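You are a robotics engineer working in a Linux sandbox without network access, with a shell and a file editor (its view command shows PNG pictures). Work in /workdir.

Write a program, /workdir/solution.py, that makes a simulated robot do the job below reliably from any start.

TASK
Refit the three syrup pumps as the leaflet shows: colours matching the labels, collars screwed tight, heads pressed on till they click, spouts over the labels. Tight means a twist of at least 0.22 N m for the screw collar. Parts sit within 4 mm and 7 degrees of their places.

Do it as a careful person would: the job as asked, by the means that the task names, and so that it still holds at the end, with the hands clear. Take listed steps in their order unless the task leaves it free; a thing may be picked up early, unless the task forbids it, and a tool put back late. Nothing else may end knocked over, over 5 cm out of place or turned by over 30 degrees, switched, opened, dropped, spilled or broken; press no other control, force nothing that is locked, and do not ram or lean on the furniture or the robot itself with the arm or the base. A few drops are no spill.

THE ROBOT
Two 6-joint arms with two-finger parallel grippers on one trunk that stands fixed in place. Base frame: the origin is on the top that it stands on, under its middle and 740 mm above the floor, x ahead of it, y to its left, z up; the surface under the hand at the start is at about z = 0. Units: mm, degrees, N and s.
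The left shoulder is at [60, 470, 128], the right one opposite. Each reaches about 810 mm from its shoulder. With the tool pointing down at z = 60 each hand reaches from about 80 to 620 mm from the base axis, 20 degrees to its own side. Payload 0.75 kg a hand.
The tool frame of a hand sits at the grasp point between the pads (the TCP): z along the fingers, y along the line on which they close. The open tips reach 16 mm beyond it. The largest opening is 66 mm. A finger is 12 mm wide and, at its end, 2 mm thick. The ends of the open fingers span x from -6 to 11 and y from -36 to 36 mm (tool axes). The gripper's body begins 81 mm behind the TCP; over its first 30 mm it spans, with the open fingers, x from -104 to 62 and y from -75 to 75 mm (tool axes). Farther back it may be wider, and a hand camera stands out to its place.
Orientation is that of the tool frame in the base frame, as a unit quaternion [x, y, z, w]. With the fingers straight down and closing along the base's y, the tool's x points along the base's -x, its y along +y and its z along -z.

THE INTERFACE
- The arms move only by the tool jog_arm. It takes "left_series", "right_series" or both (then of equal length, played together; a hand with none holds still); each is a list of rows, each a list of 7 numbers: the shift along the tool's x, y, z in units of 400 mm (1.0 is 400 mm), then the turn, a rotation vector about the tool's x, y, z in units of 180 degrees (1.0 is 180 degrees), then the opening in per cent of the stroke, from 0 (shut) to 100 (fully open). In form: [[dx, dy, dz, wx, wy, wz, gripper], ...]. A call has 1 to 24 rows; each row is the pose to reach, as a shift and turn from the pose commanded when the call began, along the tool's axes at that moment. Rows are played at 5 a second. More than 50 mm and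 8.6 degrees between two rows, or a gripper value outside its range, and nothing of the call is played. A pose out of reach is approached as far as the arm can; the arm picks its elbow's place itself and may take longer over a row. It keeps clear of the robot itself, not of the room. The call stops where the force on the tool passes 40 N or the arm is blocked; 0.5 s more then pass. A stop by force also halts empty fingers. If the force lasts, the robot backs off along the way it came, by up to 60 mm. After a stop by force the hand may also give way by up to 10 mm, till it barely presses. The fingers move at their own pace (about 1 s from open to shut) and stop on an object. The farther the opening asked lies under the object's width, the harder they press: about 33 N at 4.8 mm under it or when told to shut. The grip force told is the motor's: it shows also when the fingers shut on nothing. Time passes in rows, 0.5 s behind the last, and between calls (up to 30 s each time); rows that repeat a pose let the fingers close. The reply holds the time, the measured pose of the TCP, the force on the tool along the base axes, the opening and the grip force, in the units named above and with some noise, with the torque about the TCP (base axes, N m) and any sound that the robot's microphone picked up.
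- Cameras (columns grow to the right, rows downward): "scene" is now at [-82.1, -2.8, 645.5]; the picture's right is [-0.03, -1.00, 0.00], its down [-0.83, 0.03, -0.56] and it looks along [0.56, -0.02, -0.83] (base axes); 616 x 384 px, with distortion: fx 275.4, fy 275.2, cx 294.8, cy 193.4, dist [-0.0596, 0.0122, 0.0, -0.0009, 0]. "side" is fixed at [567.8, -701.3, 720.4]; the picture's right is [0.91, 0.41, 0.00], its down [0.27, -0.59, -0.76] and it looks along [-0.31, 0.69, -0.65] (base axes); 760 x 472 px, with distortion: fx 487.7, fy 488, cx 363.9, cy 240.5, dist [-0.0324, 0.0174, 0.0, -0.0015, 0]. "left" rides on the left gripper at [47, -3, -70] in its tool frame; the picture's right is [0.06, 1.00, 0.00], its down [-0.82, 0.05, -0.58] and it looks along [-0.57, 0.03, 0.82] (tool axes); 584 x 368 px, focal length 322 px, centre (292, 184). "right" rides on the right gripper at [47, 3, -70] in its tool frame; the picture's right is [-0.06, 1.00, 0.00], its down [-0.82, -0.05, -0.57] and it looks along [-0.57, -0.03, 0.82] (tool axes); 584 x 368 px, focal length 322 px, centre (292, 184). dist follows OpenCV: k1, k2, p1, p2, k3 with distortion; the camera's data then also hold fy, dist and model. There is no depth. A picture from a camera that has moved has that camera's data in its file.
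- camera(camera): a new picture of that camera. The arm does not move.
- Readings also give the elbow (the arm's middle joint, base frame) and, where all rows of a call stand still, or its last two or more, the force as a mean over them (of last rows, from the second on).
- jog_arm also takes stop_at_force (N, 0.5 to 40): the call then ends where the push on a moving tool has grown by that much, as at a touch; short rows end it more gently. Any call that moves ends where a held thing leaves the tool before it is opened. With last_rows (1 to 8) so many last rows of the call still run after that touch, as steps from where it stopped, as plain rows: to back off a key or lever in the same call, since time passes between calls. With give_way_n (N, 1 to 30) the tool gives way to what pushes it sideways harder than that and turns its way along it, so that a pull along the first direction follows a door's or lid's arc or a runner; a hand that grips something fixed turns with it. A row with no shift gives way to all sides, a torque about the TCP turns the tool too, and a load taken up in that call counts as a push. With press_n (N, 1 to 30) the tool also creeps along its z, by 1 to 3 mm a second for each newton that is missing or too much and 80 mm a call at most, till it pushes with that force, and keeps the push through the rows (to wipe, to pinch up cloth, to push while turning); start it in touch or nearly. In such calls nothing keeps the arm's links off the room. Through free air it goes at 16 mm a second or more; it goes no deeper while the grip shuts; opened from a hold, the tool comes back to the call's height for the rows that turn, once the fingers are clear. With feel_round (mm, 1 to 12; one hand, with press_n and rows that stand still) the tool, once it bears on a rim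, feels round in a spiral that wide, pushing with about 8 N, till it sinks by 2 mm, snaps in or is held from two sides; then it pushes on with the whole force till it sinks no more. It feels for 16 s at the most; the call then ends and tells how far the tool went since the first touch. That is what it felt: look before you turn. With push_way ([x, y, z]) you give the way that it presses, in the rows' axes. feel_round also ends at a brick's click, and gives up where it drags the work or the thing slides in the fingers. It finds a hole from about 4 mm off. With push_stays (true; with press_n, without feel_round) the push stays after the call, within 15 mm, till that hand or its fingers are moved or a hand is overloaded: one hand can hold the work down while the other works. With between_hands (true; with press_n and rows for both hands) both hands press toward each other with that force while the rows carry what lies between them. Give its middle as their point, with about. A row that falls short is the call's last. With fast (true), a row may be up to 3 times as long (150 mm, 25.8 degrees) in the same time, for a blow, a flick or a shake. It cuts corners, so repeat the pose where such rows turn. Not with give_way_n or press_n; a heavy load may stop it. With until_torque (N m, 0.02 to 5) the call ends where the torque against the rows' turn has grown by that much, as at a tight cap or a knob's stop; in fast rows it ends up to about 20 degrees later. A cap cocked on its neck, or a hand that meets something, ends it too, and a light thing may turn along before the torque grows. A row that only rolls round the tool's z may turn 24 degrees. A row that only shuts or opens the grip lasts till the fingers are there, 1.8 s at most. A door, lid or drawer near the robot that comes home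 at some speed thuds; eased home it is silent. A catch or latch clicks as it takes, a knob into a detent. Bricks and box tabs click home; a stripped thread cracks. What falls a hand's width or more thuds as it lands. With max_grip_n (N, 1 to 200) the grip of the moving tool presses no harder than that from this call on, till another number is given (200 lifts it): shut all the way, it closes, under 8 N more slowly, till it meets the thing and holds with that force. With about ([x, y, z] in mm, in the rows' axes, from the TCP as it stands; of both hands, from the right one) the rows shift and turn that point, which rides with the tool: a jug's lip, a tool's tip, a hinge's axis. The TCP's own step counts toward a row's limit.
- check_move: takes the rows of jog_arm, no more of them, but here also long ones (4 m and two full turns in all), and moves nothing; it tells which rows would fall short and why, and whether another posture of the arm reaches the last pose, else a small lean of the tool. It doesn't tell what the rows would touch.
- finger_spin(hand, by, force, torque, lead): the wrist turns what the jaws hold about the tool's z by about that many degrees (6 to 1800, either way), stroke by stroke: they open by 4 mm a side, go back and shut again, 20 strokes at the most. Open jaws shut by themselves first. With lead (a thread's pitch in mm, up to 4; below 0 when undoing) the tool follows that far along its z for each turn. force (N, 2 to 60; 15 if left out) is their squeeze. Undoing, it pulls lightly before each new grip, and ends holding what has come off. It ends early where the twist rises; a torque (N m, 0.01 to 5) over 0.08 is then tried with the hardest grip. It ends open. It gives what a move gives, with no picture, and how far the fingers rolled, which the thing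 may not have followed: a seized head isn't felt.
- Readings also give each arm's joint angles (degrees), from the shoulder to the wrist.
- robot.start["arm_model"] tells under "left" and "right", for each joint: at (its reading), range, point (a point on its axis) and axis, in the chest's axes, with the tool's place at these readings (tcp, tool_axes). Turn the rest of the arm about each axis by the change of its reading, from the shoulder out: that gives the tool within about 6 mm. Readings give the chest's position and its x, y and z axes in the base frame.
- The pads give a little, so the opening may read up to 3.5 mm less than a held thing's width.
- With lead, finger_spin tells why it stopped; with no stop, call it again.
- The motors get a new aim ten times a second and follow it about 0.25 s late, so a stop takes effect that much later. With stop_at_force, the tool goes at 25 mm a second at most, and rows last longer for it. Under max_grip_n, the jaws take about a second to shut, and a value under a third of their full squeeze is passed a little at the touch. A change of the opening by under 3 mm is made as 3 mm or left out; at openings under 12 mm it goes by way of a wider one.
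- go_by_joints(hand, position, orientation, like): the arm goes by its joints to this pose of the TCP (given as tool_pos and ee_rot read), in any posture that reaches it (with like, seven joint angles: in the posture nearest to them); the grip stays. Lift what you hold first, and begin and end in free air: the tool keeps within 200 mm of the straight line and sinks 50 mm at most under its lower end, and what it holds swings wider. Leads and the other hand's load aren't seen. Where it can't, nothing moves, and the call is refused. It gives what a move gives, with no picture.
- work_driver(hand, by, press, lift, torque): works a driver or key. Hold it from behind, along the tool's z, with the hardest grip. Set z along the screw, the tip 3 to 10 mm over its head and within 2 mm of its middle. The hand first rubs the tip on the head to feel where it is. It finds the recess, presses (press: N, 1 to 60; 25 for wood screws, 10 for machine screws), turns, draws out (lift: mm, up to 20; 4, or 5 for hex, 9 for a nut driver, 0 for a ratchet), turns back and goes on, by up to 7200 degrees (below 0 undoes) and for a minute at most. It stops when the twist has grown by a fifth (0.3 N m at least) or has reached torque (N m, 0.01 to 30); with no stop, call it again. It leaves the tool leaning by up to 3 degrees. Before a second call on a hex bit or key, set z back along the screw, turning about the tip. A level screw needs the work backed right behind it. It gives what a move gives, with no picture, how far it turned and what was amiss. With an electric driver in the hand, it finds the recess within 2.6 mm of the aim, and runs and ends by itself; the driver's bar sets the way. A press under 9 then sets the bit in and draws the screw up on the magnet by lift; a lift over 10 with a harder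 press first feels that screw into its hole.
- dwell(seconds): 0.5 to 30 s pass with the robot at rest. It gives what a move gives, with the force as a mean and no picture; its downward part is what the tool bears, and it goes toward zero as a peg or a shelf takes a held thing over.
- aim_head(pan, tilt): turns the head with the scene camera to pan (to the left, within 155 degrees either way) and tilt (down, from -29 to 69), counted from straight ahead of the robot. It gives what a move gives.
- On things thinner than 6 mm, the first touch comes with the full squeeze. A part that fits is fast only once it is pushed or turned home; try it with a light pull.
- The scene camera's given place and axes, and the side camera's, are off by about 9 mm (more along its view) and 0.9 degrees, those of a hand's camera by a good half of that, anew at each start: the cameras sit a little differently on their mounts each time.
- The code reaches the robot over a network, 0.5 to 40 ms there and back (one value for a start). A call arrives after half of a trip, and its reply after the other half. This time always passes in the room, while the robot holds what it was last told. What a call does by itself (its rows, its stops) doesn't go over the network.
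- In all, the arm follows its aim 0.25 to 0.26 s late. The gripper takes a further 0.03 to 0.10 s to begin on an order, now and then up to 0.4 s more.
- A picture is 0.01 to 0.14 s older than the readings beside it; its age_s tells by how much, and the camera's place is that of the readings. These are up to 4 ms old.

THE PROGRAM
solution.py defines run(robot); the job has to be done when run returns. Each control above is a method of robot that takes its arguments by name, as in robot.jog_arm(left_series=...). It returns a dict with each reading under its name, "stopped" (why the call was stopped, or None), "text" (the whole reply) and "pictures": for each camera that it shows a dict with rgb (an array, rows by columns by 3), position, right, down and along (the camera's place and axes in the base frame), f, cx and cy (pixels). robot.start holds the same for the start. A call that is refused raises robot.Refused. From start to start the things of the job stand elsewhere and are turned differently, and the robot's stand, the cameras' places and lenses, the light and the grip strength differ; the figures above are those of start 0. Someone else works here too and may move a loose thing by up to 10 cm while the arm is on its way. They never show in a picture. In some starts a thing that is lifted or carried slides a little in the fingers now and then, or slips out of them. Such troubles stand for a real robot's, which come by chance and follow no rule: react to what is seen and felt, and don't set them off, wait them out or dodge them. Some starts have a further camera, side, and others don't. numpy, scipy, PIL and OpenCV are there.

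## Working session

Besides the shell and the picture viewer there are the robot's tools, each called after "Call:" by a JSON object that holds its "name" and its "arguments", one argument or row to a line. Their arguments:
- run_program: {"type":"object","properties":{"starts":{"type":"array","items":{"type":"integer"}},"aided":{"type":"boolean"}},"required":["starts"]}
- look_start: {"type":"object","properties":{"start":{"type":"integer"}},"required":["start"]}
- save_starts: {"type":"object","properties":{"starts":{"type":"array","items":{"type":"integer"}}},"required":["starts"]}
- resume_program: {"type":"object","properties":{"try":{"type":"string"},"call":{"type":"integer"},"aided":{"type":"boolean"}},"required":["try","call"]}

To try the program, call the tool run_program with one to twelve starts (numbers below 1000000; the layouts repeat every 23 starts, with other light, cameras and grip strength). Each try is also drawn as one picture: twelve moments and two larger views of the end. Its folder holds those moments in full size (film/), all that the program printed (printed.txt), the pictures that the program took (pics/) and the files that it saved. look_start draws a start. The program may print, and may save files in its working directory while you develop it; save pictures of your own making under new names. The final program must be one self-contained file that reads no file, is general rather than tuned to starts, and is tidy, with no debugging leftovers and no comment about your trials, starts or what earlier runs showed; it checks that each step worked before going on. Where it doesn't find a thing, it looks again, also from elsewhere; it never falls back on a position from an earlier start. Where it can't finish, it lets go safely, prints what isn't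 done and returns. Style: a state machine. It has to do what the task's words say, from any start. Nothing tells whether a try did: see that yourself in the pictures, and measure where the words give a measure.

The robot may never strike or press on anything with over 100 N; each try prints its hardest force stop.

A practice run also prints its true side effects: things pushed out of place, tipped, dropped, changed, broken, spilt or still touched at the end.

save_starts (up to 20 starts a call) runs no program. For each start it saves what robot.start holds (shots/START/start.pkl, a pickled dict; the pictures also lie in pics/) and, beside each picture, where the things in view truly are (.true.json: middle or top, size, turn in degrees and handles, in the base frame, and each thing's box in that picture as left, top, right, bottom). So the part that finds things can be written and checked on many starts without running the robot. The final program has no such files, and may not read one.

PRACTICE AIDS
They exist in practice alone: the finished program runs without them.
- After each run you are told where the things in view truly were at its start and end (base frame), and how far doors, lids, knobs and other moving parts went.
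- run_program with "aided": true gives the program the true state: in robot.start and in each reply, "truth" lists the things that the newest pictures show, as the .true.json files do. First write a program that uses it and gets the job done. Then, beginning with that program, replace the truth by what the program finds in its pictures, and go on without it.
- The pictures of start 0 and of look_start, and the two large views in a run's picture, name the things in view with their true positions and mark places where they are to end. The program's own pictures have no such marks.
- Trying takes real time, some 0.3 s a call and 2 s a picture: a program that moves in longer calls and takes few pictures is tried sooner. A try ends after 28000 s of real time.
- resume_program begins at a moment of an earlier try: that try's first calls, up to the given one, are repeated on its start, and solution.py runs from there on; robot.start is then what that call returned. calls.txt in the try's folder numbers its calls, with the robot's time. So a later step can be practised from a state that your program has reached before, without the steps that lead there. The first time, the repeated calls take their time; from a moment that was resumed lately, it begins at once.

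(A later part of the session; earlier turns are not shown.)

View /workdir/dev/m1.png

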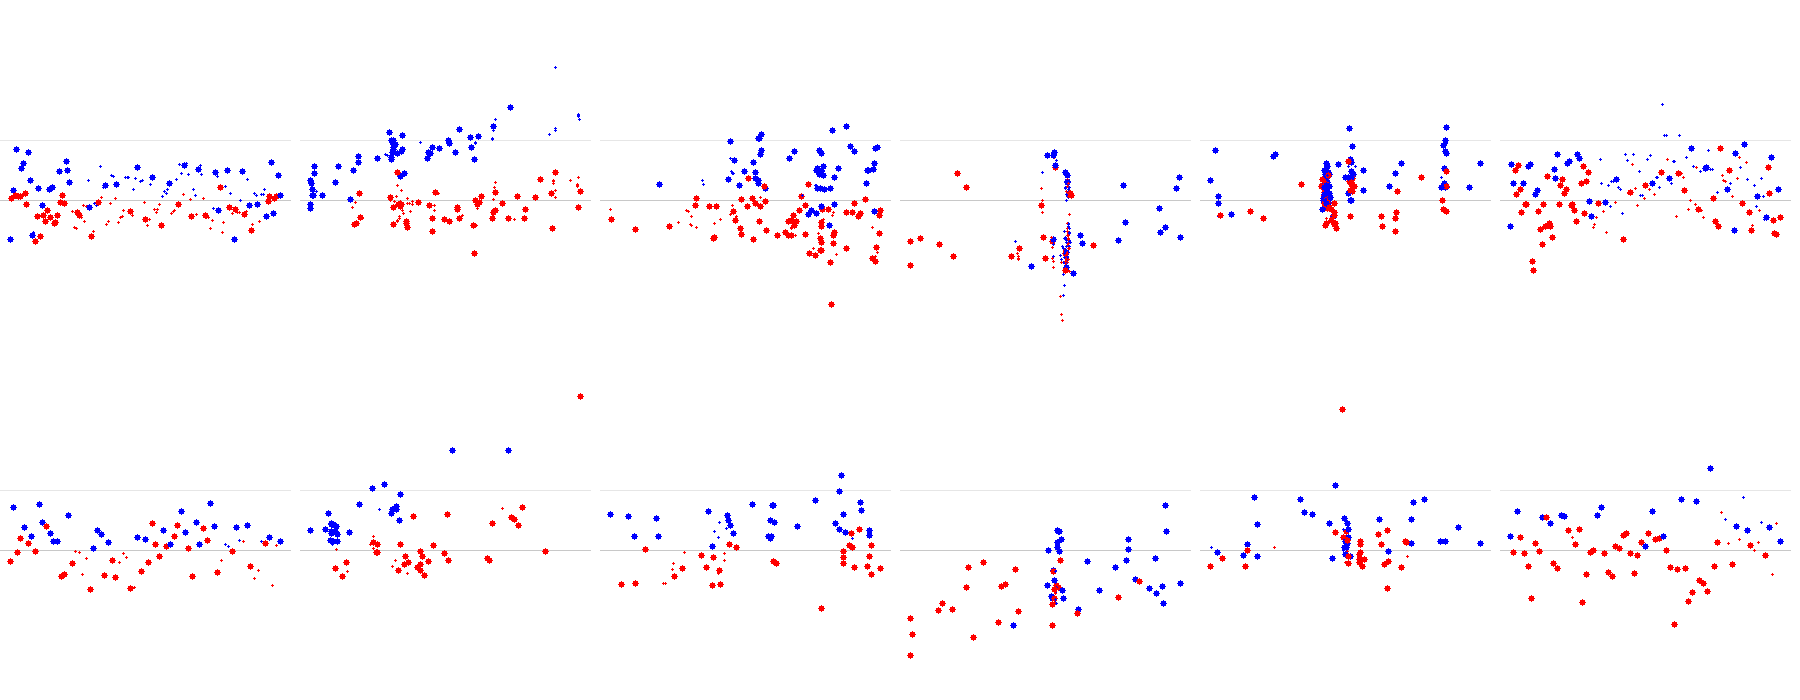

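```bash
cd /workdir && ls && ls src dev runs && wc -l src/*.py dev/*.py && cat build.sh
```

```text
build.sh
dev
pics
runs
shots
solution.py
src
start0
dev:
base0.py
c1.py
cal0left.pkl
cal0right.pkl
cal1left.pkl
cal1right.pkl
cal3left.pkl
cal3right.pkl
col1.py
col2.py
err1.py
err2.py
fake.py
fing.py
fing2.py
fing3.py
fit1.py
fric.py
g1.py
kin.py
l.png
lay.pkl
lay.py
lib.py
logger.py
m1.png
m2.png
m3.png
mont.py
o1.py
p1.py
pf.py
plot.py
poses0.pkl
poses1.pkl
poses3.pkl
s1.py
s2.py
sag.py
sagD.pkl
t1.py
t2.py
t3.py
t4.py
t5.py
t6.py
vis0.py
x.py

runs:
003_start22
004_start0
005_start0
006_start0
006_start1
006_start3
007_start1
008_start1
009_start1
010_start0
011_start0
012_start0
013_start0

src:
10_kin.py
12_vision.py
14_shapes.py
16_calib.py
18_room.py
20_arm.py
30_cell.py
  128 src/10_kin.py
  190 src/12_vision.py
   85 src/14_shapes.py
   76 src/16_calib.py
   38 src/18_room.py
  122 src/20_arm.py
  166 src/30_cell.py
   73 dev/base0.py
   28 dev/c1.py
   12 dev/col1.py
   28 dev/col2.py
   43 dev/err1.py
   20 dev/err2.py
    4 dev/fake.py
   11 dev/fing.py
   57 dev/fing2.py
   35 dev/fing3.py
   70 dev/fit1.py
   13 dev/fric.py
   20 dev/g1.py
   25 dev/kin.py
   12 dev/lay.py
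   34 dev/lib.py
   35 dev/logger.py
   16 dev/mont.py
   12 dev/o1.py
   25 dev/p1.py
   31 dev/pf.py
   10 dev/plot.py
    7 dev/s1.py
    6 dev/s2.py
   33 dev/sag.py
   18 dev/t1.py
   21 dev/t2.py
   26 dev/t3.py
   10 dev/t4.py
   23 dev/t5.py
   19 dev/t6.py
   41 dev/vis0.py
   51 dev/x.py
 1674 total
#!/bin/bash
cd /workdir; cat src/*.py "$@" > solution.py; python3 -m py_compile solution.py && rm -rf __pycache__
```

```bash
cd /workdir && cat src/0*.py src/10_kin.py src/12_vision.py
```

```text
import itertools

import cv2
import numpy as np
from scipy.optimize import least_squares
from scipy.spatial.transform import Rotation

rad, deg, norm = np.radians, np.degrees, np.linalg.norm
UP = np.array([0.0, 0.0, 1.0])


# ---------------------------------------------------------------- geometry and kinematics

def rot_z(a):
    c, s = np.cos(a), np.sin(a)
    return np.array([[c, -s, 0], [s, c, 0], [0, 0, 1]])


def rot_y(a):
    c, s = np.cos(a), np.sin(a)
    return np.array([[c, 0, s], [0, 1, 0], [-s, 0, c]])


def rot_of(vector):
    return cv2.Rodrigues(np.array(vector, float))[0]


def vec_of(matrix):
    return Rotation.from_matrix(matrix).as_rotvec()


def unit(v):
    return v / np.maximum(norm(v, axis=-1, keepdims=True), 1e-9)


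def wrap(angle):
    return (angle + np.pi) % (2 * np.pi) - np.pi


def bearing(way):
    return np.arctan2(way[1], way[0])


def tool_down(yaw, tilt=0.0):
    """Tool axes with the camera facing along yaw and the fingers leaning that way by tilt."""
    return rot_z(yaw) @ rot_y(np.pi - tilt)


class Pose:
    """A place and axes."""

    def __init__(self, at=(0, 0, 0), axes=np.eye(3)):
        self.at, self.axes = np.array(at, float), axes

    def __mul__(self, other):
        return Pose(self(other.at), self.axes @ other.axes)

    def __call__(self, points):
        return self.at + np.asarray(points) @ self.axes.T

    def inverse(self):
        return Pose(-self.axes.T @ self.at, self.axes.T)

    def moved(self, twist):
        """Shifted and turned about its own origin, along the outer axes."""
        return Pose(self.at + twist[:3], rot_of(twist[3:]) @ self.axes)

    def twist_to(self, other):
        return np.r_[other.at - self.at, vec_of(other.axes @ self.axes.T)]


UPPER_ARM = np.array([59.55, 0.0, 300.0])
FOREARM = 300.0
HAND = 199.8
JOINTS = [0, 1, 3, 4, 5, 6]


class Kinematics:
    """Closed-form model of one arm, with the wrist bent the usual way."""

    def __init__(self, start, side):
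        model = start["arm_model"][side]
        self.shoulder = np.array(model["point"][1]) + np.round(start["chest position"])
        mirror = np.sign(model["axis"][0][2])
        self.signs = np.array([mirror, 1, 1, mirror, 1, mirror])
        self.limits = rad(np.array(model["range"])[JOINTS])
        self.limits[2, 0] = np.arctan2(UPPER_ARM[0], UPPER_ARM[2])
        self.limits[4, 0] = rad(12)

    def frames(self, q):
        """TCP, tool axes, and a point on each joint's axis with that axis."""
        q = q * self.signs
        r1 = rot_z(q[0])
        r2 = r1 @ rot_y(q[1])
        r3 = r2 @ rot_y(q[2])
        r4 = r3 @ rot_z(q[3])
        tool = r4 @ rot_y(q[4]) @ rot_z(q[5])
        elbow = self.shoulder + r2 @ UPPER_ARM
        wrist = elbow + r3[:, 2] * FOREARM
        points = np.array([self.shoulder, self.shoulder, elbow, wrist, wrist, wrist])
        axes = np.array([UP, r1[:, 1], r1[:, 1], r3[:, 2], r4[:, 1], tool[:, 2]])
        return wrist + tool[:, 2] * HAND, tool, points, axes * self.signs[:, None]

    def forward(self, q):
        return Pose(*self.frames(q)[:2])

    def jacobian(self, q, point=np.zeros(3)):
        tcp, tool, points, axes = self.frames(q)
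        return np.vstack([np.cross(axes, tcp + tool @ point - points).T, axes.T])

    def inverse(self, tool):
        wrist = tool.at - tool.axes[:, 2] * HAND - self.shoulder
        upper, crook = norm(UPPER_ARM), np.arctan2(UPPER_ARM[0], UPPER_ARM[2])
        cosine = (wrist @ wrist - upper ** 2 - FOREARM ** 2) / (2 * upper * FOREARM)
        if abs(cosine) > 1:
            return None
        bend = np.arccos(cosine)
        swing = bearing(wrist)
        lift = (np.arctan2(norm(wrist[:2]), wrist[2]) - crook
                - np.arctan2(FOREARM * np.sin(bend), upper + FOREARM * cosine))
        m = (rot_z(swing) @ rot_y(lift + bend + crook)).T @ tool.axes
        return self.signs * [swing, lift, bend + crook, np.arctan2(m[1, 2], m[0, 2]),
                             np.arccos(np.clip(m[2, 2], -1, 1)), np.arctan2(m[2, 1], -m[2, 0])]

    def margin(self, q):
        return min((q - self.limits[:, 0]).min(), (self.limits[:, 1] - q).min())




# ---------------------------------------------------------------- pictures, and fitting shapes to them

def camera_pose(picture):
    axes = np.array([picture["right"], picture["down"], picture["along"]]).T
    return Pose(picture["position"], Rotation.from_matrix(axes).as_matrix())


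def ramp(value, low, high):
    return np.clip((value - low) / (high - low), 0, 1)


# hue, its tolerance and the least saturation, once the table has been made grey
HUES = {"orange": (23, 15, 0.62), "pink": (-18, 19, 0.28), "green": (130, 28, 0.30), "blue": (215, 28, 0.24)}
DISC = cv2.getStructuringElement(cv2.MORPH_ELLIPSE, (5, 5))


class View:
    """A picture, balanced on the table's colour, with the pose of its camera."""

    def __init__(self, picture):
        self.pose = camera_pose(picture)
        self.focal = np.array([picture["f"], picture.get("fy", picture["f"])])
        self.centre = np.array([picture["cx"], picture["cy"]]) - 0.5
        rgb = np.ascontiguousarray(picture["rgb"])
        if picture.get("dist") is not None:
            lens = np.vstack([np.c_[np.diag(self.focal), self.centre], [0, 0, 1]])
            rgb = cv2.undistort(rgb, lens, np.array(picture["dist"], float))
        self.develop(rgb)

    def develop(self, rgb):
        self.rgb = rgb
        image = cv2.GaussianBlur(rgb.astype(np.float32), (0, 0), 0.7)
        some = image[::4, ::4].reshape(-1, 3) + 1
        level = some.mean(1)
        pale = (np.ptp(some, axis=1) < 0.4 * level) & (level > np.median(level)) & (some.max(1) < 245)
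        pale = some[pale] if pale.sum() > 50 else some
        image /= np.median(pale / pale.mean(1, keepdims=True), 0) * np.median(pale.mean(1))
        self.shade = np.sqrt(image + 0.03)
        self.light = image.mean(2)
        red, green, blue = np.moveaxis(image, 2, 0) / (self.light + 0.08)
        self.chroma = (2 * red - green - blue) / 6 ** 0.5 + 1j * (green - blue) / 2 ** 0.5
        self.clear = np.ones_like(self.light)
        self.tones = {}

    def tone(self, name):
        """How much each pixel looks like the named material, from 0 to 1."""
        if name not in self.tones:
            if name == "dark":
                self.tones[name] = ramp(np.log(self.light + 0.02), np.log(0.75), np.log(0.15))
            elif name == "wire":
                grey = self.shade.mean(2)
                ridges = abs(cv2.Laplacian(grey, -1)) / (cv2.GaussianBlur(grey, (0, 0), 3) + 0.2)
                self.tones[name] = cv2.erode(ramp(cv2.GaussianBlur(ridges, (0, 0), 1.2), 0.012, 0.045), DISC)
            elif name == "not blue":
                self.tones[name] = 1 - self.tone("blue")
            else:
                hue, tolerance, least = HUES[name]
                off = abs(np.angle(self.chroma * np.exp(-1j * rad(hue)), deg=True))
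                self.tones[name] = (ramp(off, tolerance + 4, tolerance - 4)
                                    * ramp(abs(self.chroma), 0.6 * least, 1.15 * least))
            self.tones[name] = self.tones[name].astype(np.float32)
        return self.tones[name]

    def project(self, points):
        local = (points - self.pose.at) @ self.pose.axes
        return local[..., :2] / np.maximum(local[..., 2:], 1) * self.focal + self.centre


def sample(image, pixels):
    """The image's values at a table of pixels; zero outside."""
    pixels = np.clip(pixels, -5, 5000).astype(np.float32)
    return np.concatenate([cv2.remap(image, pixels[k:k + 30000], None, cv2.INTER_LINEAR)
                           for k in range(0, len(pixels), 30000)])


def circle_edge(centre, radius, count):
    """Edges are arrays of (point, tangent, outward direction)."""
    angles = np.arange(count) * 2 * np.pi / count
    out = np.c_[np.cos(angles), np.sin(angles), 0 * angles]
    return np.stack([centre + radius * out, np.cross(UP, out), out], 1)


def line_edge(a, b, outward, count):
    a, b = np.array(a, float), np.array(b, float)
    points = a + (b - a) * (np.arange(count)[:, None] + 1) / (count + 1)
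    return np.stack(np.broadcast_arrays(points, unit(b - a), outward), 1)


def match_edges(view, pose, edges, tone, reach):
    """For each edge point in view: the point, its pixel as found, the normal there, and whether it was found."""
    points = pose(edges[:, 0])
    at = view.project(points)
    seen = sample(view.clear, at[:, None])[:, 0] > 0.99 if len(at) else np.zeros(0, bool)
    edges, points, at = edges[seen], points[seen], at[seen]
    if not len(at):
        return edges[:, 0], at, at, np.zeros(0, bool)
    along, out = (view.project(points + 0.1 * edges[:, k] @ pose.axes.T) - at for k in (1, 2))
    across = unit(along)[:, ::-1] * [1, -1]
    across *= np.where(np.sum(across * out, 1) < 0, -1, 1)[:, None]
    steps = np.arange(-reach - 2, reach + 2.1, 0.5)
    strip = at[:, None] + across[:, None] * steps[:, None]
    shade = sample(view.shade, strip)
    slope = norm(shade[:, 4:-2] - shade[:, 2:-4], axis=2)
    before, middle, after = slope[:, :-2], slope[:, 1:-1], slope[:, 2:]
    clear = sample(view.clear, strip)
    worth = middle * (middle >= after) * (middle > before) * (np.minimum(clear[:, :-8], clear[:, 8:]) > 0.99)
    worth *= middle > 0.025
    if tone:
        values = sample(view.tone(tone), strip)
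        contrast = values[:, :-8] - values[:, 8:]
        worth = np.sqrt(worth) * contrast * (contrast > 0.15)
    offsets = steps[4:-4]
    rows, best = np.arange(len(at)), np.argmax(worth * np.exp(-(offsets / reach) ** 2), 1)
    a, b, c = before[rows, best], middle[rows, best], after[rows, best]
    shift = offsets[best] + 0.5 * np.clip(0.5 * (a - c) / np.minimum(a - 2 * b + c, -1e-9), -1, 1)
    return edges[:, 0], at + across * shift[:, None], across, worth[rows, best] > 0


def freedom(shift, turn, axes=np.eye(3)):
    """How far a pose may be off: spreads along and about the given axes (mm, degrees), as a matrix of twists."""
    return np.kron(np.eye(2), axes) * np.r_[np.ones(3) * shift, rad(np.ones(3) * turn)]


class Fit:
    """The pose at which a shape's edges lie on those of the views; quality is the share that do."""

    def __init__(self, views, shape, guess, spread, reaches=(8, 5, 3, 2, 2)):
        x = np.zeros(6)
        for reach in reaches:
            pose = guess.moved(spread @ x)
            matches = [(view, *match_edges(view, pose, edges, tone, reach))
                       for view in views for edges, tone in shape(pose.inverse()(view.pose.at))
                       if tone or reach < 6]
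            for _ in range(4):
                miss, jac = self.misses(matches, guess.moved(spread @ x))
                jac = jac @ spread
                weighted = jac.T / (1 + (miss / max(reach / 4, 0.6)) ** 2)
                firmness = weighted @ jac + np.eye(6)
                x -= np.linalg.solve(firmness, weighted @ miss + x)
        self.pose = guess.moved(spread @ x)
        self.covariance = spread @ np.linalg.inv(firmness) @ spread.T
        self.count = int(np.sum(abs(self.misses(matches, self.pose)[0]) < 1))
        self.quality = self.count / max(sum(len(match[1]) for match in matches), 1)

    @staticmethod
    def misses(matches, pose):
        misses, jacs = [np.zeros(0)], [np.zeros((0, 6))]
        for view, points, pixels, across, found in matches:
            points, across = pose(points[found]), across[found]
            local = (points - view.pose.at) @ view.pose.axes
            pull = across * view.focal / local[:, 2:]
            pull = np.c_[pull, -np.sum(pull * local[:, :2], 1) / local[:, 2]] @ view.pose.axes.T
            misses.append(np.sum((view.project(points) - pixels[found]) * across, 1))
            jacs.append(np.c_[pull, np.cross(points - pose.at, pull)])
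        return np.concatenate(misses), np.vstack(jacs)


def scan(view, shape, guess, span, step, turns=(0.0,)):
    """The best score and pose of a shape's outline on a level grid about the guess; 1 is a perfect outline."""
    ticks = np.arange(-span, span + 0.1, step)
    shifts = np.array([[[x, y, 0]] for x in ticks for y in ticks])
    margin = max(0.8 * step, 1.5 * norm(guess.at - view.pose.at) / view.focal[0])
    best = (-1.0, guess)
    for turn in turns:
        pose = Pose(guess.at, rot_z(turn) @ guess.axes)
        score, seen, count = np.zeros(len(shifts)), np.zeros(len(shifts)), 0
        for edges, tone in shape(pose.inverse()(view.pose.at)):
            if tone and len(edges):
                edges = edges[::1 + len(edges) // 60]
                inner, outer = (view.project(pose(edges[:, 0] + way * edges[:, 2]) + shifts) for way in (-margin, margin))
                clear = sample(view.clear, inner) * sample(view.clear, outer)
                score += np.sum((sample(view.tone(tone), inner) - sample(view.tone(tone), outer)) * clear, 1)
                seen += clear.sum(1)
                count += len(edges)
        score /= np.maximum(seen, 0.7 * count + 1e-6)
        if score.max() > best[0]:
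            best = (score.max(), Pose(pose.at + shifts[np.argmax(score), 0], pose.axes))
    return best


def blobs(view, tone, height, least, most):
    """Where patches of a tone with an area in this range (mm2) lie, if they are at this height."""
    _, _, stats, centres = cv2.connectedComponentsWithStats((view.tone(tone) * view.clear > 0.5).astype(np.uint8))
    rays = np.c_[(centres[1:] - view.centre) / view.focal, np.ones(len(centres) - 1)] @ view.pose.axes.T
    depths = (height - view.pose.at[2]) / np.minimum(rays[:, 2], -1e-3)
    areas = stats[1:, 4] * (depths / view.focal[0]) ** 2
    keep = (areas > least) & (areas < most) & (depths < 1100)
    return (view.pose.at + rays * depths[:, None])[keep] * [1, 1, 0]cat: 'src/0*.py': No such file or directory
```

```bash
cd /workdir && cat src/14_shapes.py src/16_calib.py src/18_room.py
```

```text
# ---------------------------------------------------------------- the shapes of things

COLOURS = ("orange", "green", "pink")
NECKS = {"orange": np.array([0, 90.0, 0]), "green": np.zeros(3), "pink": np.array([0, -90.0, 0])}
STATION_HALF = np.array([50.5, 140.5])      # the labels are on its -x side
STATION_TOP = 101.0
DISC_RADIUS = 30.6
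NECK_TOP = 118.0


def box_edges(half, height, count):
    corners = [np.r_[half * sign, height] for sign in ([1, 1], [-1, 1], [-1, -1], [1, -1])]
    return np.vstack([line_edge(a, b, unit(a + b) * [1, 1, 0], count)
                      for a, b in zip(corners, corners[1:] + corners[:1])])


def station_shape(eye):
    discs = [(circle_edge(NECKS[c] + STATION_TOP * UP, DISC_RADIUS, 70), c) for c in COLOURS]
    rims = [circle_edge(NECKS[c] + NECK_TOP * UP, radius, 30) for c in COLOURS for radius in (11.0, 16.1)]
    return discs + [(np.vstack(rims + [box_edges(STATION_HALF, STATION_TOP, 25)]), None)]


def finger_shape(gap):
    """The outline of both fingers as the hand's camera sees it, in the tool frame."""
    lines = [((8.2, 1.06, 16), (13.25, 12.79, -10), (1, 0, 0.2), 25),
             ((6.5, -0.07, 15.25), (-2, -0.11, 15.22), (0, -1, 0), 10),
             ((-1.31, -0.17, 16), (-18.3, 4.53, -30), (0, -1, 0), 30)]
    one = np.vstack([line_edge(*line) for line in lines])
    one[:, 0, 1] += gap / 2
    return lambda eye: [(np.vstack([one, one * [1, -1, 1]]), "dark")]


FINGER_HULL = np.array([[8.4, 0.6, 16.3], [-1.6, -0.4, 16.3], [22, 33, -55], [-28, 7, -55], [-28, 45, -55]])


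class Solid:
    """A turned part: its profile runs from the foot to the top as (radius, height), about its own z."""

    def __init__(self, profile, tone, bores=(), spout=()):
        self.radii, self.heights = np.array(profile, float).T
        self.tone, self.bores, self.spout = tone, bores, spout
        self.height = self.heights[-1]

    def __call__(self, eye):
        corners = list(zip(self.radii, self.heights))
        edges = [circle_edge(z * UP, r, int(12 + 2.5 * r)) for r, z in corners]
        edges += [circle_edge(self.height * UP, r, int(12 + 2.5 * r)) for r in self.bores]
        for (r0, z0), (r1, z1) in zip(corners, corners[1:]):
            if z1 - z0 > 3:
                edges += flanks(eye, Pose(z0 * UP), r0, r1, z1 - z0)
        for a, b, radius in self.spout:
            way = np.subtract(b, a)
            edges += flanks(eye, Pose(a, rot_y(np.arctan2(way[0], way[2]))), radius, radius, norm(way))
        edges = np.vstack(edges)
        near = edges[:, 0] + 0.5 * edges[:, 2]
        steps = np.arange(-70, 70, 0.7)
        ray = near[:, None] + unit(near - eye)[:, None] * steps[:, None]
        within = norm(ray[..., :2], axis=2) < np.interp(ray[..., 2], self.heights, self.radii, 0, 0)
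        shown, backed = ~within[:, steps < -0.5].any(1), within[:, steps >= -0.5].any(1)
        return [(edges[shown & ~backed], self.tone), (edges[shown & backed], None)]


def flanks(eye, foot, r0, r1, length):
    """The two outline edges of a cone that rises along the z of foot."""
    eye = foot.inverse()(eye)
    cosine = (r0 + (r1 - r0) * eye[2] / length) / max(norm(eye[:2]), 1e-6)
    if abs(cosine) > 0.9:
        return []
    edges = []
    for sign in (1, -1):
        out = rot_z(np.arctan2(eye[1], eye[0]) + sign * np.arccos(cosine))[:, 0]
        edges.append(line_edge(foot(r0 * out), foot(r1 * out + length * UP), foot.axes @ out, int(length / 1.5) + 1))
    return edges


BARREL = Solid([(3.8, 0), (3.8, 38), (10.5, 48), (10.5, 88), (15.1, 88), (15.1, 90.4), (11, 90.4), (11, 108)],
               "not blue", [9.5])
BARREL_TOP = Solid([(15.1, 88.5), (15.1, 90.4), (11, 90.4), (11, 108)], "not blue", [9.5])
SPRING = Solid([(7, 0), (7, 40)], "wire")
PLUNGERS = {c: Solid([(7.7, 0.6), (7.7, 9), (5.05, 9), (5.05, 49.4), (3.95, 52)], c, [2.3]) for c in COLOURS}
COLLAR = Solid([(20.6, 0), (20.6, 19.5), (15, 20.5), (13.6, 36)], "dark", [6])
HEADS = {c: Solid([(12.5, 0), (12.5, 18.4), (14.45, 22.4), (13, 24)], c, [],
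                  [((12, 0, 16.5), (41.7, 0, 15.5), 3.4), ((41.7, 0, 15.5), (48.5, 0, 9), 3.4)]) for c in COLOURS}


# ---------------------------------------------------------------- calibration of an arm on the station

# spreads of: joint offsets, the base's shift and tilt, the camera's shift and turn on its mount
CALIBRATION_SPREAD = np.r_[rad([3, 1, 1, 3, 2, 3]), 20, 20, 4, rad([0.4, 0.4, 0.01]), 7, 7, 7, rad([0.5, 0.5, 0.5])]
POSE_NOISE = np.diag(np.r_[[0.2] * 3, rad([0.1] * 3)] ** 2)


class Calibration:
    """What lies between an arm's readings and the truth, learned from its camera's views of known shapes."""

    def __init__(self, kin):
        self.kin = kin
        self.nominal_mounts = []
        self.sightings = []
        self.fingers = None
        self.x = np.zeros(len(CALIBRATION_SPREAD))

    def note_mount(self, joints, reported):
        mount = self.kin.forward(joints).inverse() * reported
        self.nominal_mounts.append(np.r_[mount.at, vec_of(mount.axes)])
        middle = np.median(self.nominal_mounts, 0)
        self.nominal = Pose(middle[:3], rot_of(middle[3:]))
        self.apply(self.x)

    def apply(self, x):
        values = x * CALIBRATION_SPREAD
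        self.x, self.offsets = x, values[:6]
        self.base = Pose(self.kin.shoulder).moved(values[6:12]) * Pose(-self.kin.shoulder)
        self.mount = self.nominal.moved(values[12:])

    def joints_of(self, reported):
        """The joint readings behind a camera pose that came with a picture."""
        return self.kin.inverse(reported * self.nominal.inverse())

    def tool(self, joints):
        return self.base * self.kin.forward(joints + self.offsets)

    @staticmethod
    def sighting(view, fit):
        """A fitted pose in the camera's frame, with the matrix that turns a miss into standard deviations."""
        turn = np.kron(np.eye(2), view.pose.axes.T)
        seen = view.pose.inverse() * fit.pose
        lever = np.eye(6)
        lever[:3, 3:] = np.cross(seen.at, np.eye(3))
        covariance = turn @ fit.covariance @ turn.T + lever @ POSE_NOISE @ lever.T
        return seen, np.linalg.inv(np.linalg.cholesky(covariance))

    def solve(self, station):
        joints = [self.joints_of(reported) for reported, _, _ in self.sightings]

        def misses(x):
            self.apply(x)
            pairs = [((self.tool(q) * self.mount).inverse() * station, *rest)
                     for q, (_, *rest) in zip(joints, self.sightings)]
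            if self.fingers:
                pairs.append((self.mount.inverse(), *self.fingers))
            each = [whiten @ expected.twist_to(seen) for expected, seen, whiten in pairs]
            return np.concatenate([x] + [miss / (1 + miss @ miss / 50) ** 0.25 for miss in each])

        result = least_squares(misses, self.x, method="lm", xtol=1e-4, ftol=1e-5)
        self.apply(result.x)
        return np.sqrt(np.mean(result.fun ** 2))


def coarse_station(view, station, reach):
    """The station's pose, swung about the camera so that its three discs cover their colours."""
    shifts = np.array(list(itertools.product(range(-reach, reach + 1, 1 + reach // 40), repeat=2)))
    score = np.zeros(len(shifts))
    for colour in COLOURS:
        for radius, sign in ((DISC_RADIUS - 5, 1), (DISC_RADIUS + 6, -1)):
            ring = station(circle_edge(NECKS[colour] + STATION_TOP * UP, radius, 20)[:, 0])
            score += sign * sample(view.tone(colour), view.project(ring) + shifts[:, None]).mean(1)
    right, down = shifts[np.argmax(score)] / view.focal
    return view.pose * Pose(axes=rot_of([-down, right, 0])) * view.pose.inverse() * station


# ---------------------------------------------------------------- what stands in the way

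class Block:
    """An obstacle: a rectangle with rounded corners, from far below up to its top, in its own frame."""

    def __init__(self, pose, half, top, radius=0.0):
        self.into, self.half, self.top, self.radius = pose.inverse(), half, top, radius

    def distance(self, points):
        local = self.into(points)
        side = abs(local[..., :2]) - self.half
        flat = norm(np.maximum(side, 0), axis=-1) + np.minimum(side.max(-1), 0) - self.radius
        above = local[..., 2] - self.top
        return np.hypot(np.maximum(flat, 0), np.maximum(above, 0)) + np.minimum(np.maximum(flat, above), 0)


def post(place, radius, top):
    return Block(Pose([place[0], place[1], 0]), 0, top, radius)


def balls(a, b, radius, count):
    """A row of balls as (x, y, z, radius); the arms' bodies are made of these."""
    return np.c_[np.linspace(a, b, count), np.linspace(*np.ones(2) * radius, count)]


FINGER_BALLS = np.vstack([balls((6, 1.5, 13), (15, 17, -45), (3, 10), 7),
                          balls((0.5, 1.5, 13), (-17, 17, -45), (3, 10), 7), balls((-10, 20, -65), (8, 20, -65), 16, 2)])
HAND_BALLS = np.vstack([balls((-16, -60, -95), (-16, 60, -95), 17, 7), balls((12, -60, -95), (12, 60, -95), 17, 7),
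                        balls((-82, 0, -114), (-45, 0, -112), (28, 20), 3), balls((50, 0, -76), (40, 0, -95), 20, 2),
                        balls((0, 0, -135), (0, 0, -200), 38, 3)])
MAST_BALLS = balls((0, 0, 70), (-82, 0, 640), 24, 24)
SIDE_WALLS = 622.0


def ball_gap(a, b):
    return (norm(a[:, None, :3] - b[:, :3], axis=2) - a[:, 3:] - b[:, 3]).min()
```

```bash
cd /workdir && cat src/20_arm.py src/30_cell.py
```

```text
# ---------------------------------------------------------------- moving one arm

FRICTION = rad([0.23, 0.60, 0.45, 0.10, 0.12, 0.33])    # how far each joint trails its command
SAG = rad([0.0, 0.8, 0.6, 0.0, 0.0, 0.0])
STROKE = 66.0
TUCKED = rad([0, -22, 88, 0, 112, 0])


class Setback(Exception):
    """A step did not work out."""


class Arm:
    """One arm. Poses are true poses: the readings, corrected by what calibration has found."""

    def __init__(self, robot, side):
        self.robot, self.side = robot, side
        self.kin = Kinematics(robot.start, side)
        self.calibration = Calibration(self.kin)
        self.lead = np.zeros(6)
        self.opening = STROKE
        self.load = np.zeros((0, 4))
        self.read(robot.start)
        self.calibration.note_mount(self.joints, camera_pose(robot.start["pictures"][side]))

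    def read(self, reply):
        self.reply = reply
        coarse = rad(np.array(reply[self.side + "_joint angles"])[JOINTS])
        jac = self.kin.jacobian(coarse)[:3]
        miss = np.array(reply[self.side + "_tool_pos"]) - self.kin.forward(coarse).at
        self.joints = coarse + np.linalg.solve(jac.T @ jac + np.eye(6) * 4e4, jac.T @ miss)
        self.gap = reply[self.side + "_finger_gap"]
        self.force = np.array(reply[self.side + "_wrist_force"])

    def pose(self):
        return self.calibration.tool(self.joints)

    def solve(self, tool):
        q = self.kin.inverse(self.calibration.base.inverse() * tool)
        if q is None or self.kin.margin(q - self.calibration.offsets) < rad(1.5):
            return None
        return q - self.calibration.offsets

    def body(self, q, gap):
        """The balls of the hand with its load, of the forearm, and of the upper arm."""
        tcp, axes, (shoulder, _, elbow, wrist, _, _), joint_axes = self.kin.frames(q + self.calibration.offsets)
        finger = FINGER_BALLS + [0, gap / 2, 0, 0]
        hand = np.vstack([finger, finger * [1, -1, 1, 1], HAND_BALLS, self.load])
        hand[:, :3] = Pose(tcp, axes)(hand[:, :3])
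        crook = shoulder + rot_of(-joint_axes[1] * np.arctan2(UPPER_ARM[0], UPPER_ARM[2])) @ unit(elbow - shoulder) * 300
        parts = hand, balls(elbow, wrist, 32, 7), balls(shoulder, crook, (45, 32), 7)
        return [np.c_[self.calibration.base(part[:, :3]), part[:, 3]] for part in parts]

    def look(self):
        picture = self.robot.camera(camera=self.side)["pictures"][self.side]
        view = View(picture)
        view.reported = view.pose
        self.calibration.note_mount(self.joints, view.reported)
        view.tool = self.calibration.tool(self.calibration.joints_of(view.reported))
        view.pose = view.tool * self.calibration.mount
        for sign in (1, -1):
            corners = view.project(view.tool((FINGER_HULL + [0, self.gap / 2, 0]) * [1, sign, 1]))
            cv2.fillConvexPoly(view.clear, cv2.convexHull(np.round(corners).astype(np.int32)), 0)
        return view

    def play(self, path, loaded=False, **options):
        """One call through a list of joint vectors, each joint led by its friction."""
        into = self.kin.forward(self.joints + self.lead - SAG).inverse()
        rows, last, lead = [], self.joints, self.lead
        for q in path:
            lead = np.where(abs(q - last) > rad(0.01), FRICTION * np.sign(q - last), lead)
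            step = into * self.kin.forward(q + lead - SAG)
            rows.append([*(step.at / 400), *(vec_of(step.axes) / np.pi), 100 * self.opening / STROKE])
            last = q
        before = self.joints
        self.read(self.robot.jog_arm(**{self.side + "_series": np.array(rows).tolist()}, **options))
        if self.reply["stopped"]:
            self.lead = np.zeros(6)
        elif loaded:
            self.lead = last + lead - self.joints
        else:
            self.lead = np.where(abs(self.joints - before) > rad(3), lead,
                                 np.clip(last + lead - self.joints, -FRICTION, FRICTION))
        return self.reply["stopped"]

    def spaced(self, corners, step=38.0):
        """The joint-space path through the corners, cut into rows of a permitted length."""
        path = []
        for a, b in zip([self.joints] + corners[:-1], corners):
            jacs = [self.kin.jacobian(a + (b - a) * s) @ (b - a) for s in (0, 0.25, 0.5, 0.75, 1)]
            count = int(max(max(norm(j[:3]) / step, norm(j[3:]) / rad(7)) for j in jacs)) + 1
            path += [a + (b - a) * (k + 1) / count for k in range(count)]
        return path

    def follow(self, path, **options):
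        for k in range(0, len(path), 23):
            part = path[k:k + 23]
            stopped = self.play(part + part[-1:], **options)
            if stopped:
                raise Setback(f"the {self.side} arm was stopped: {stopped}")

    def line(self, a, b, step):
        """Joint vectors along the straight line from one tool pose to another."""
        twist = a.twist_to(b)
        count = int(max(norm(twist[:3]) / step, norm(twist[3:]) / rad(5))) + 1
        path = [self.solve(a.moved(twist * (k + 1) / count)) for k in range(count)]
        if any(q is None for q in path):
            raise Setback(f"the {self.side} arm can't reach")
        return path

    def glide(self, tool, step=10.0, **options):
        self.follow(self.line(self.pose(), tool, step), **options)

    def grip(self, opening, **options):
        """Move the fingers alone."""
        self.opening = opening
        row = [0, 0, 0, 0, 0, 0, 100 * opening / STROKE]
        before = self.joints
        self.read(self.robot.jog_arm(**{self.side + "_series": [row] * 3}, **options))
        self.lead = self.lead + before - self.joints


# ---------------------------------------------------------------- both arms among the things

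AIM = unit(np.array([-0.39, 0.0, 0.92]))    # the hand camera's line of sight just past the fingertips


def raised(pose, height):
    return Pose(pose.at + height * UP, pose.axes)


class Cell:
    """Both arms, the obstacles about them, and ways between these."""

    def __init__(self, robot):
        self.robot = robot
        self.arms = [Arm(robot, side) for side in ("left", "right")]
        self.blocks = {"table": Block(Pose(), 5000, 0), "mast": post((0, 0), 52, 75)}
        for arm in self.arms:
            self.blocks[arm.side + " foot"] = post(arm.kin.shoulder, 104, 22)
        self.leaflet = None
        self.station = None
        self.random = np.random.default_rng(0)

    def other(self, arm):
        return self.arms[arm is self.arms[0]]

    def clearances(self, arm, q, gap, spared=()):
        """The arm's distance from each thing but the spared obstacles."""
        hand, forearm, upper = arm.body(q, gap)
        moving = np.vstack([hand, forearm])
        other = self.other(arm)
        everything = np.vstack([moving, upper])
        return np.array([(block.distance(moving[:, :3]) - moving[:, 3]).min()
                         for name, block in self.blocks.items() if name not in spared] + [
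            (post(arm.kin.shoulder, 62, 140).distance(hand[:, :3]) - hand[:, 3]).min(), ball_gap(hand, upper),
            ball_gap(moving, np.vstack([MAST_BALLS, *other.body(other.joints, STROKE)])),
            2 * (SIDE_WALLS - abs(everything[:, 1]) - everything[:, 3]).min()])

    def clearance(self, arm, q, gap):
        return self.clearances(arm, q, gap).min()

    def leaflet_clearance(self, arm, q):
        hand = arm.body(q, STROKE)[0]
        return (self.leaflet.distance(hand[:, :3]) - hand[:, 3]).min() if self.leaflet else np.inf

    def unease(self, arm, q, gap, spared=(), least=0.0):
        """How awkward a posture is; infinite if it is out of reach or collides."""
        clearances = -1 if q is None else self.clearances(arm, q, gap, spared) - least
        if np.min(clearances) < 0:
            return np.inf
        return (np.sum(np.maximum(0, 20 - clearances) ** 2) / 100 + max(0, 10 - self.leaflet_clearance(arm, q)) / 15
                + max(0, 8 - deg(arm.kin.margin(q))) / 3 + (q[3] / rad(25)) ** 2 + (q[5] / rad(130)) ** 2)

    def travel(self, arm, goal, margin=15.0):
        """Go to a posture through free air, by the first way that is clear."""
        gap = max(arm.gap, arm.opening)

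        def slack(q):
            return min(self.clearance(arm, q, gap), self.leaflet_clearance(arm, q) + margin)

        def tucked(q, share=1.0):
            return q + (TUCKED - q) * [0, 1, 1, 1, 1, 0] * share

        needed = min(margin, slack(arm.joints) - 1, slack(goal) - 1)
        ways = [[tucked(arm.joints + (goal - arm.joints) * at, share) for at in places]
                for share, places in ((0, ()), (0.3, (0.5,)), (0.3, (0, 1)), (0.6, (0.5,)), (0.6, (0, 1)), (1, (0, 1)))]
        for attempt in range(200):
            vias = ways[attempt] if attempt < len(ways) else [
                tucked(q, self.random.random()) + self.random.normal(0, 0.2, 6) for q in (arm.joints, goal)]
            if all(arm.kin.margin(q) > rad(2) for q in vias) and all(
                    slack(q) >= needed for q in arm.spaced(vias + [goal], 15)):
                return arm.follow(arm.spaced(vias + [goal]))
        raise Setback(f"the {arm.side} arm has no free way")

    def park(self, arm):
        if abs(arm.joints - TUCKED).max() > rad(5):
            self.travel(arm, TUCKED)

    def viewpoint(self, arm, target, distance, axes):
        """The posture from which the camera sees the target from this distance, or None."""
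        eye = target - axes @ AIM * distance
        sight = np.linspace(eye, target, 30)[:-int(30 * 35 / distance) - 1]
        if any(block.distance(sight).min() < 0 for block in self.blocks.values()):
            return None
        return arm.solve(Pose(eye - axes @ arm.calibration.mount.at, axes))

    def scene_view(self):
        """A picture from the head, its pose set right by the station."""
        view = View(self.robot.camera(camera="scene")["pictures"]["scene"])
        if self.station:
            fit = Fit([view], station_shape, coarse_station(view, self.station, 20), freedom(10, 1), (5, 3, 2, 2))
            if fit.quality > 0.3:
                view.pose = self.station * fit.pose.inverse() * view.pose
        return view

    def find_station(self):
        view = self.scene_view()
        finds = [scan(view, station_shape, Pose(place), 30, 5, rad(np.arange(0, 360, 5)))
                 for place in blobs(view, "green", STATION_TOP, 300, 4000)]
        score, pose = max(finds, key=lambda find: find[0], default=(0, None))
        if score < 0.3:
            return False
        self.set_station(Fit([view], station_shape, pose, freedom((10, 10, 0), (0, 0, 5)), (4, 3, 2)).pose)
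        return True

    def set_station(self, pose):
        self.station = pose
        self.blocks["station"] = Block(self.station, STATION_HALF + 3, STATION_TOP)
        for colour in COLOURS:
            self.blocks[colour] = post(self.neck(colour), 22, NECK_TOP)
        self.leaflet = Block(self.station * Pose([215, -50, 130], rot_y(rad(-60))), np.array([160, 280]), 0)

    def neck(self, colour):
        return self.station(NECKS[colour])

    def calibration_postures(self, arm, count):
        """Postures that see the station, as unlike each other as may be; the first ones see it from afar."""
        heading = bearing(self.station.at - arm.kin.shoulder)
        choices = []
        for _ in range(600):
            y, yaw, tilt, lean, roll, distance = self.random.uniform([-70, -60, -5, -1, -45, 170], [70, 60, 35, 1, 45, 290])
            axes = tool_down(heading + rad(yaw), rad(tilt)) @ rot_of([rad(10) * lean, 0, 0]) @ rot_z(rad(roll))
            q = self.viewpoint(arm, self.station([0, y, NECK_TOP]), distance, axes)
            if q is not None and arm.kin.margin(q) > rad(4) and min(
                    self.clearance(arm, q, STROKE), self.leaflet_clearance(arm, q) + 45) > 45:
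                choices.append((q, distance - abs(y)))
        if len(choices) < count:
            raise Setback(f"the {arm.side} arm can't look at the station")
        postures = np.array([q for q, _ in choices])
        chosen = [int(np.argmax([overview for _, overview in choices]))]
        while len(chosen) < count:
            apart = norm((postures[:, None] - postures[chosen]) / postures.std(0), axis=2).min(1)
            chosen.append(int(np.argmax(apart)))
        order = chosen[:1]
        while len(order) < count:
            order.append(min(set(chosen) - set(order), key=lambda k: abs(postures[k] - postures[order[-1]]).max()))
        return postures[order]

    def calibrate(self, arm):
        calibration, pictures = arm.calibration, []
        for q in self.calibration_postures(arm, 14):
            self.travel(arm, q, 40)
            view = arm.look()
            view.clear[:] = 1
            pictures.append(view.rgb)
            fit = Fit([view], station_shape, coarse_station(view, self.station, 90), freedom(30, 8), (12, 8, 5, 3, 2, 2))
            if fit.count > 120 and fit.quality > 0.4:
                calibration.sightings.append((view.reported, *calibration.sighting(view, fit)))
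                calibration.solve(self.station)
        if len(calibration.sightings) < 8:
            raise Setback(f"the {arm.side} camera doesn't see the station well enough")
        view.develop(np.quantile(pictures, 0.7, axis=0))
        view.pose = calibration.mount
        fit = Fit([view], finger_shape(arm.gap), Pose(), freedom(3, 1))
        if fit.quality > 0.6:
            calibration.fingers = calibration.sighting(view, fit)
        return calibration.solve(self.station)

    def anchor(self):
        """Put the station where the two calibrated arms say that it stands, in the base frame."""
        seen = [arm.calibration.base(arm.kin.shoulder) for arm in self.arms]
        true = [arm.kin.shoulder for arm in self.arms]
        turn = rot_z(wrap(bearing(true[0] - true[1]) - bearing(seen[0] - seen[1])))
        self.set_station(Pose((np.mean(true, 0) - turn @ np.mean(seen, 0)) * [1, 1, 0], turn) * self.station)
        return [arm.calibration.solve(self.station) for arm in self.arms]
```

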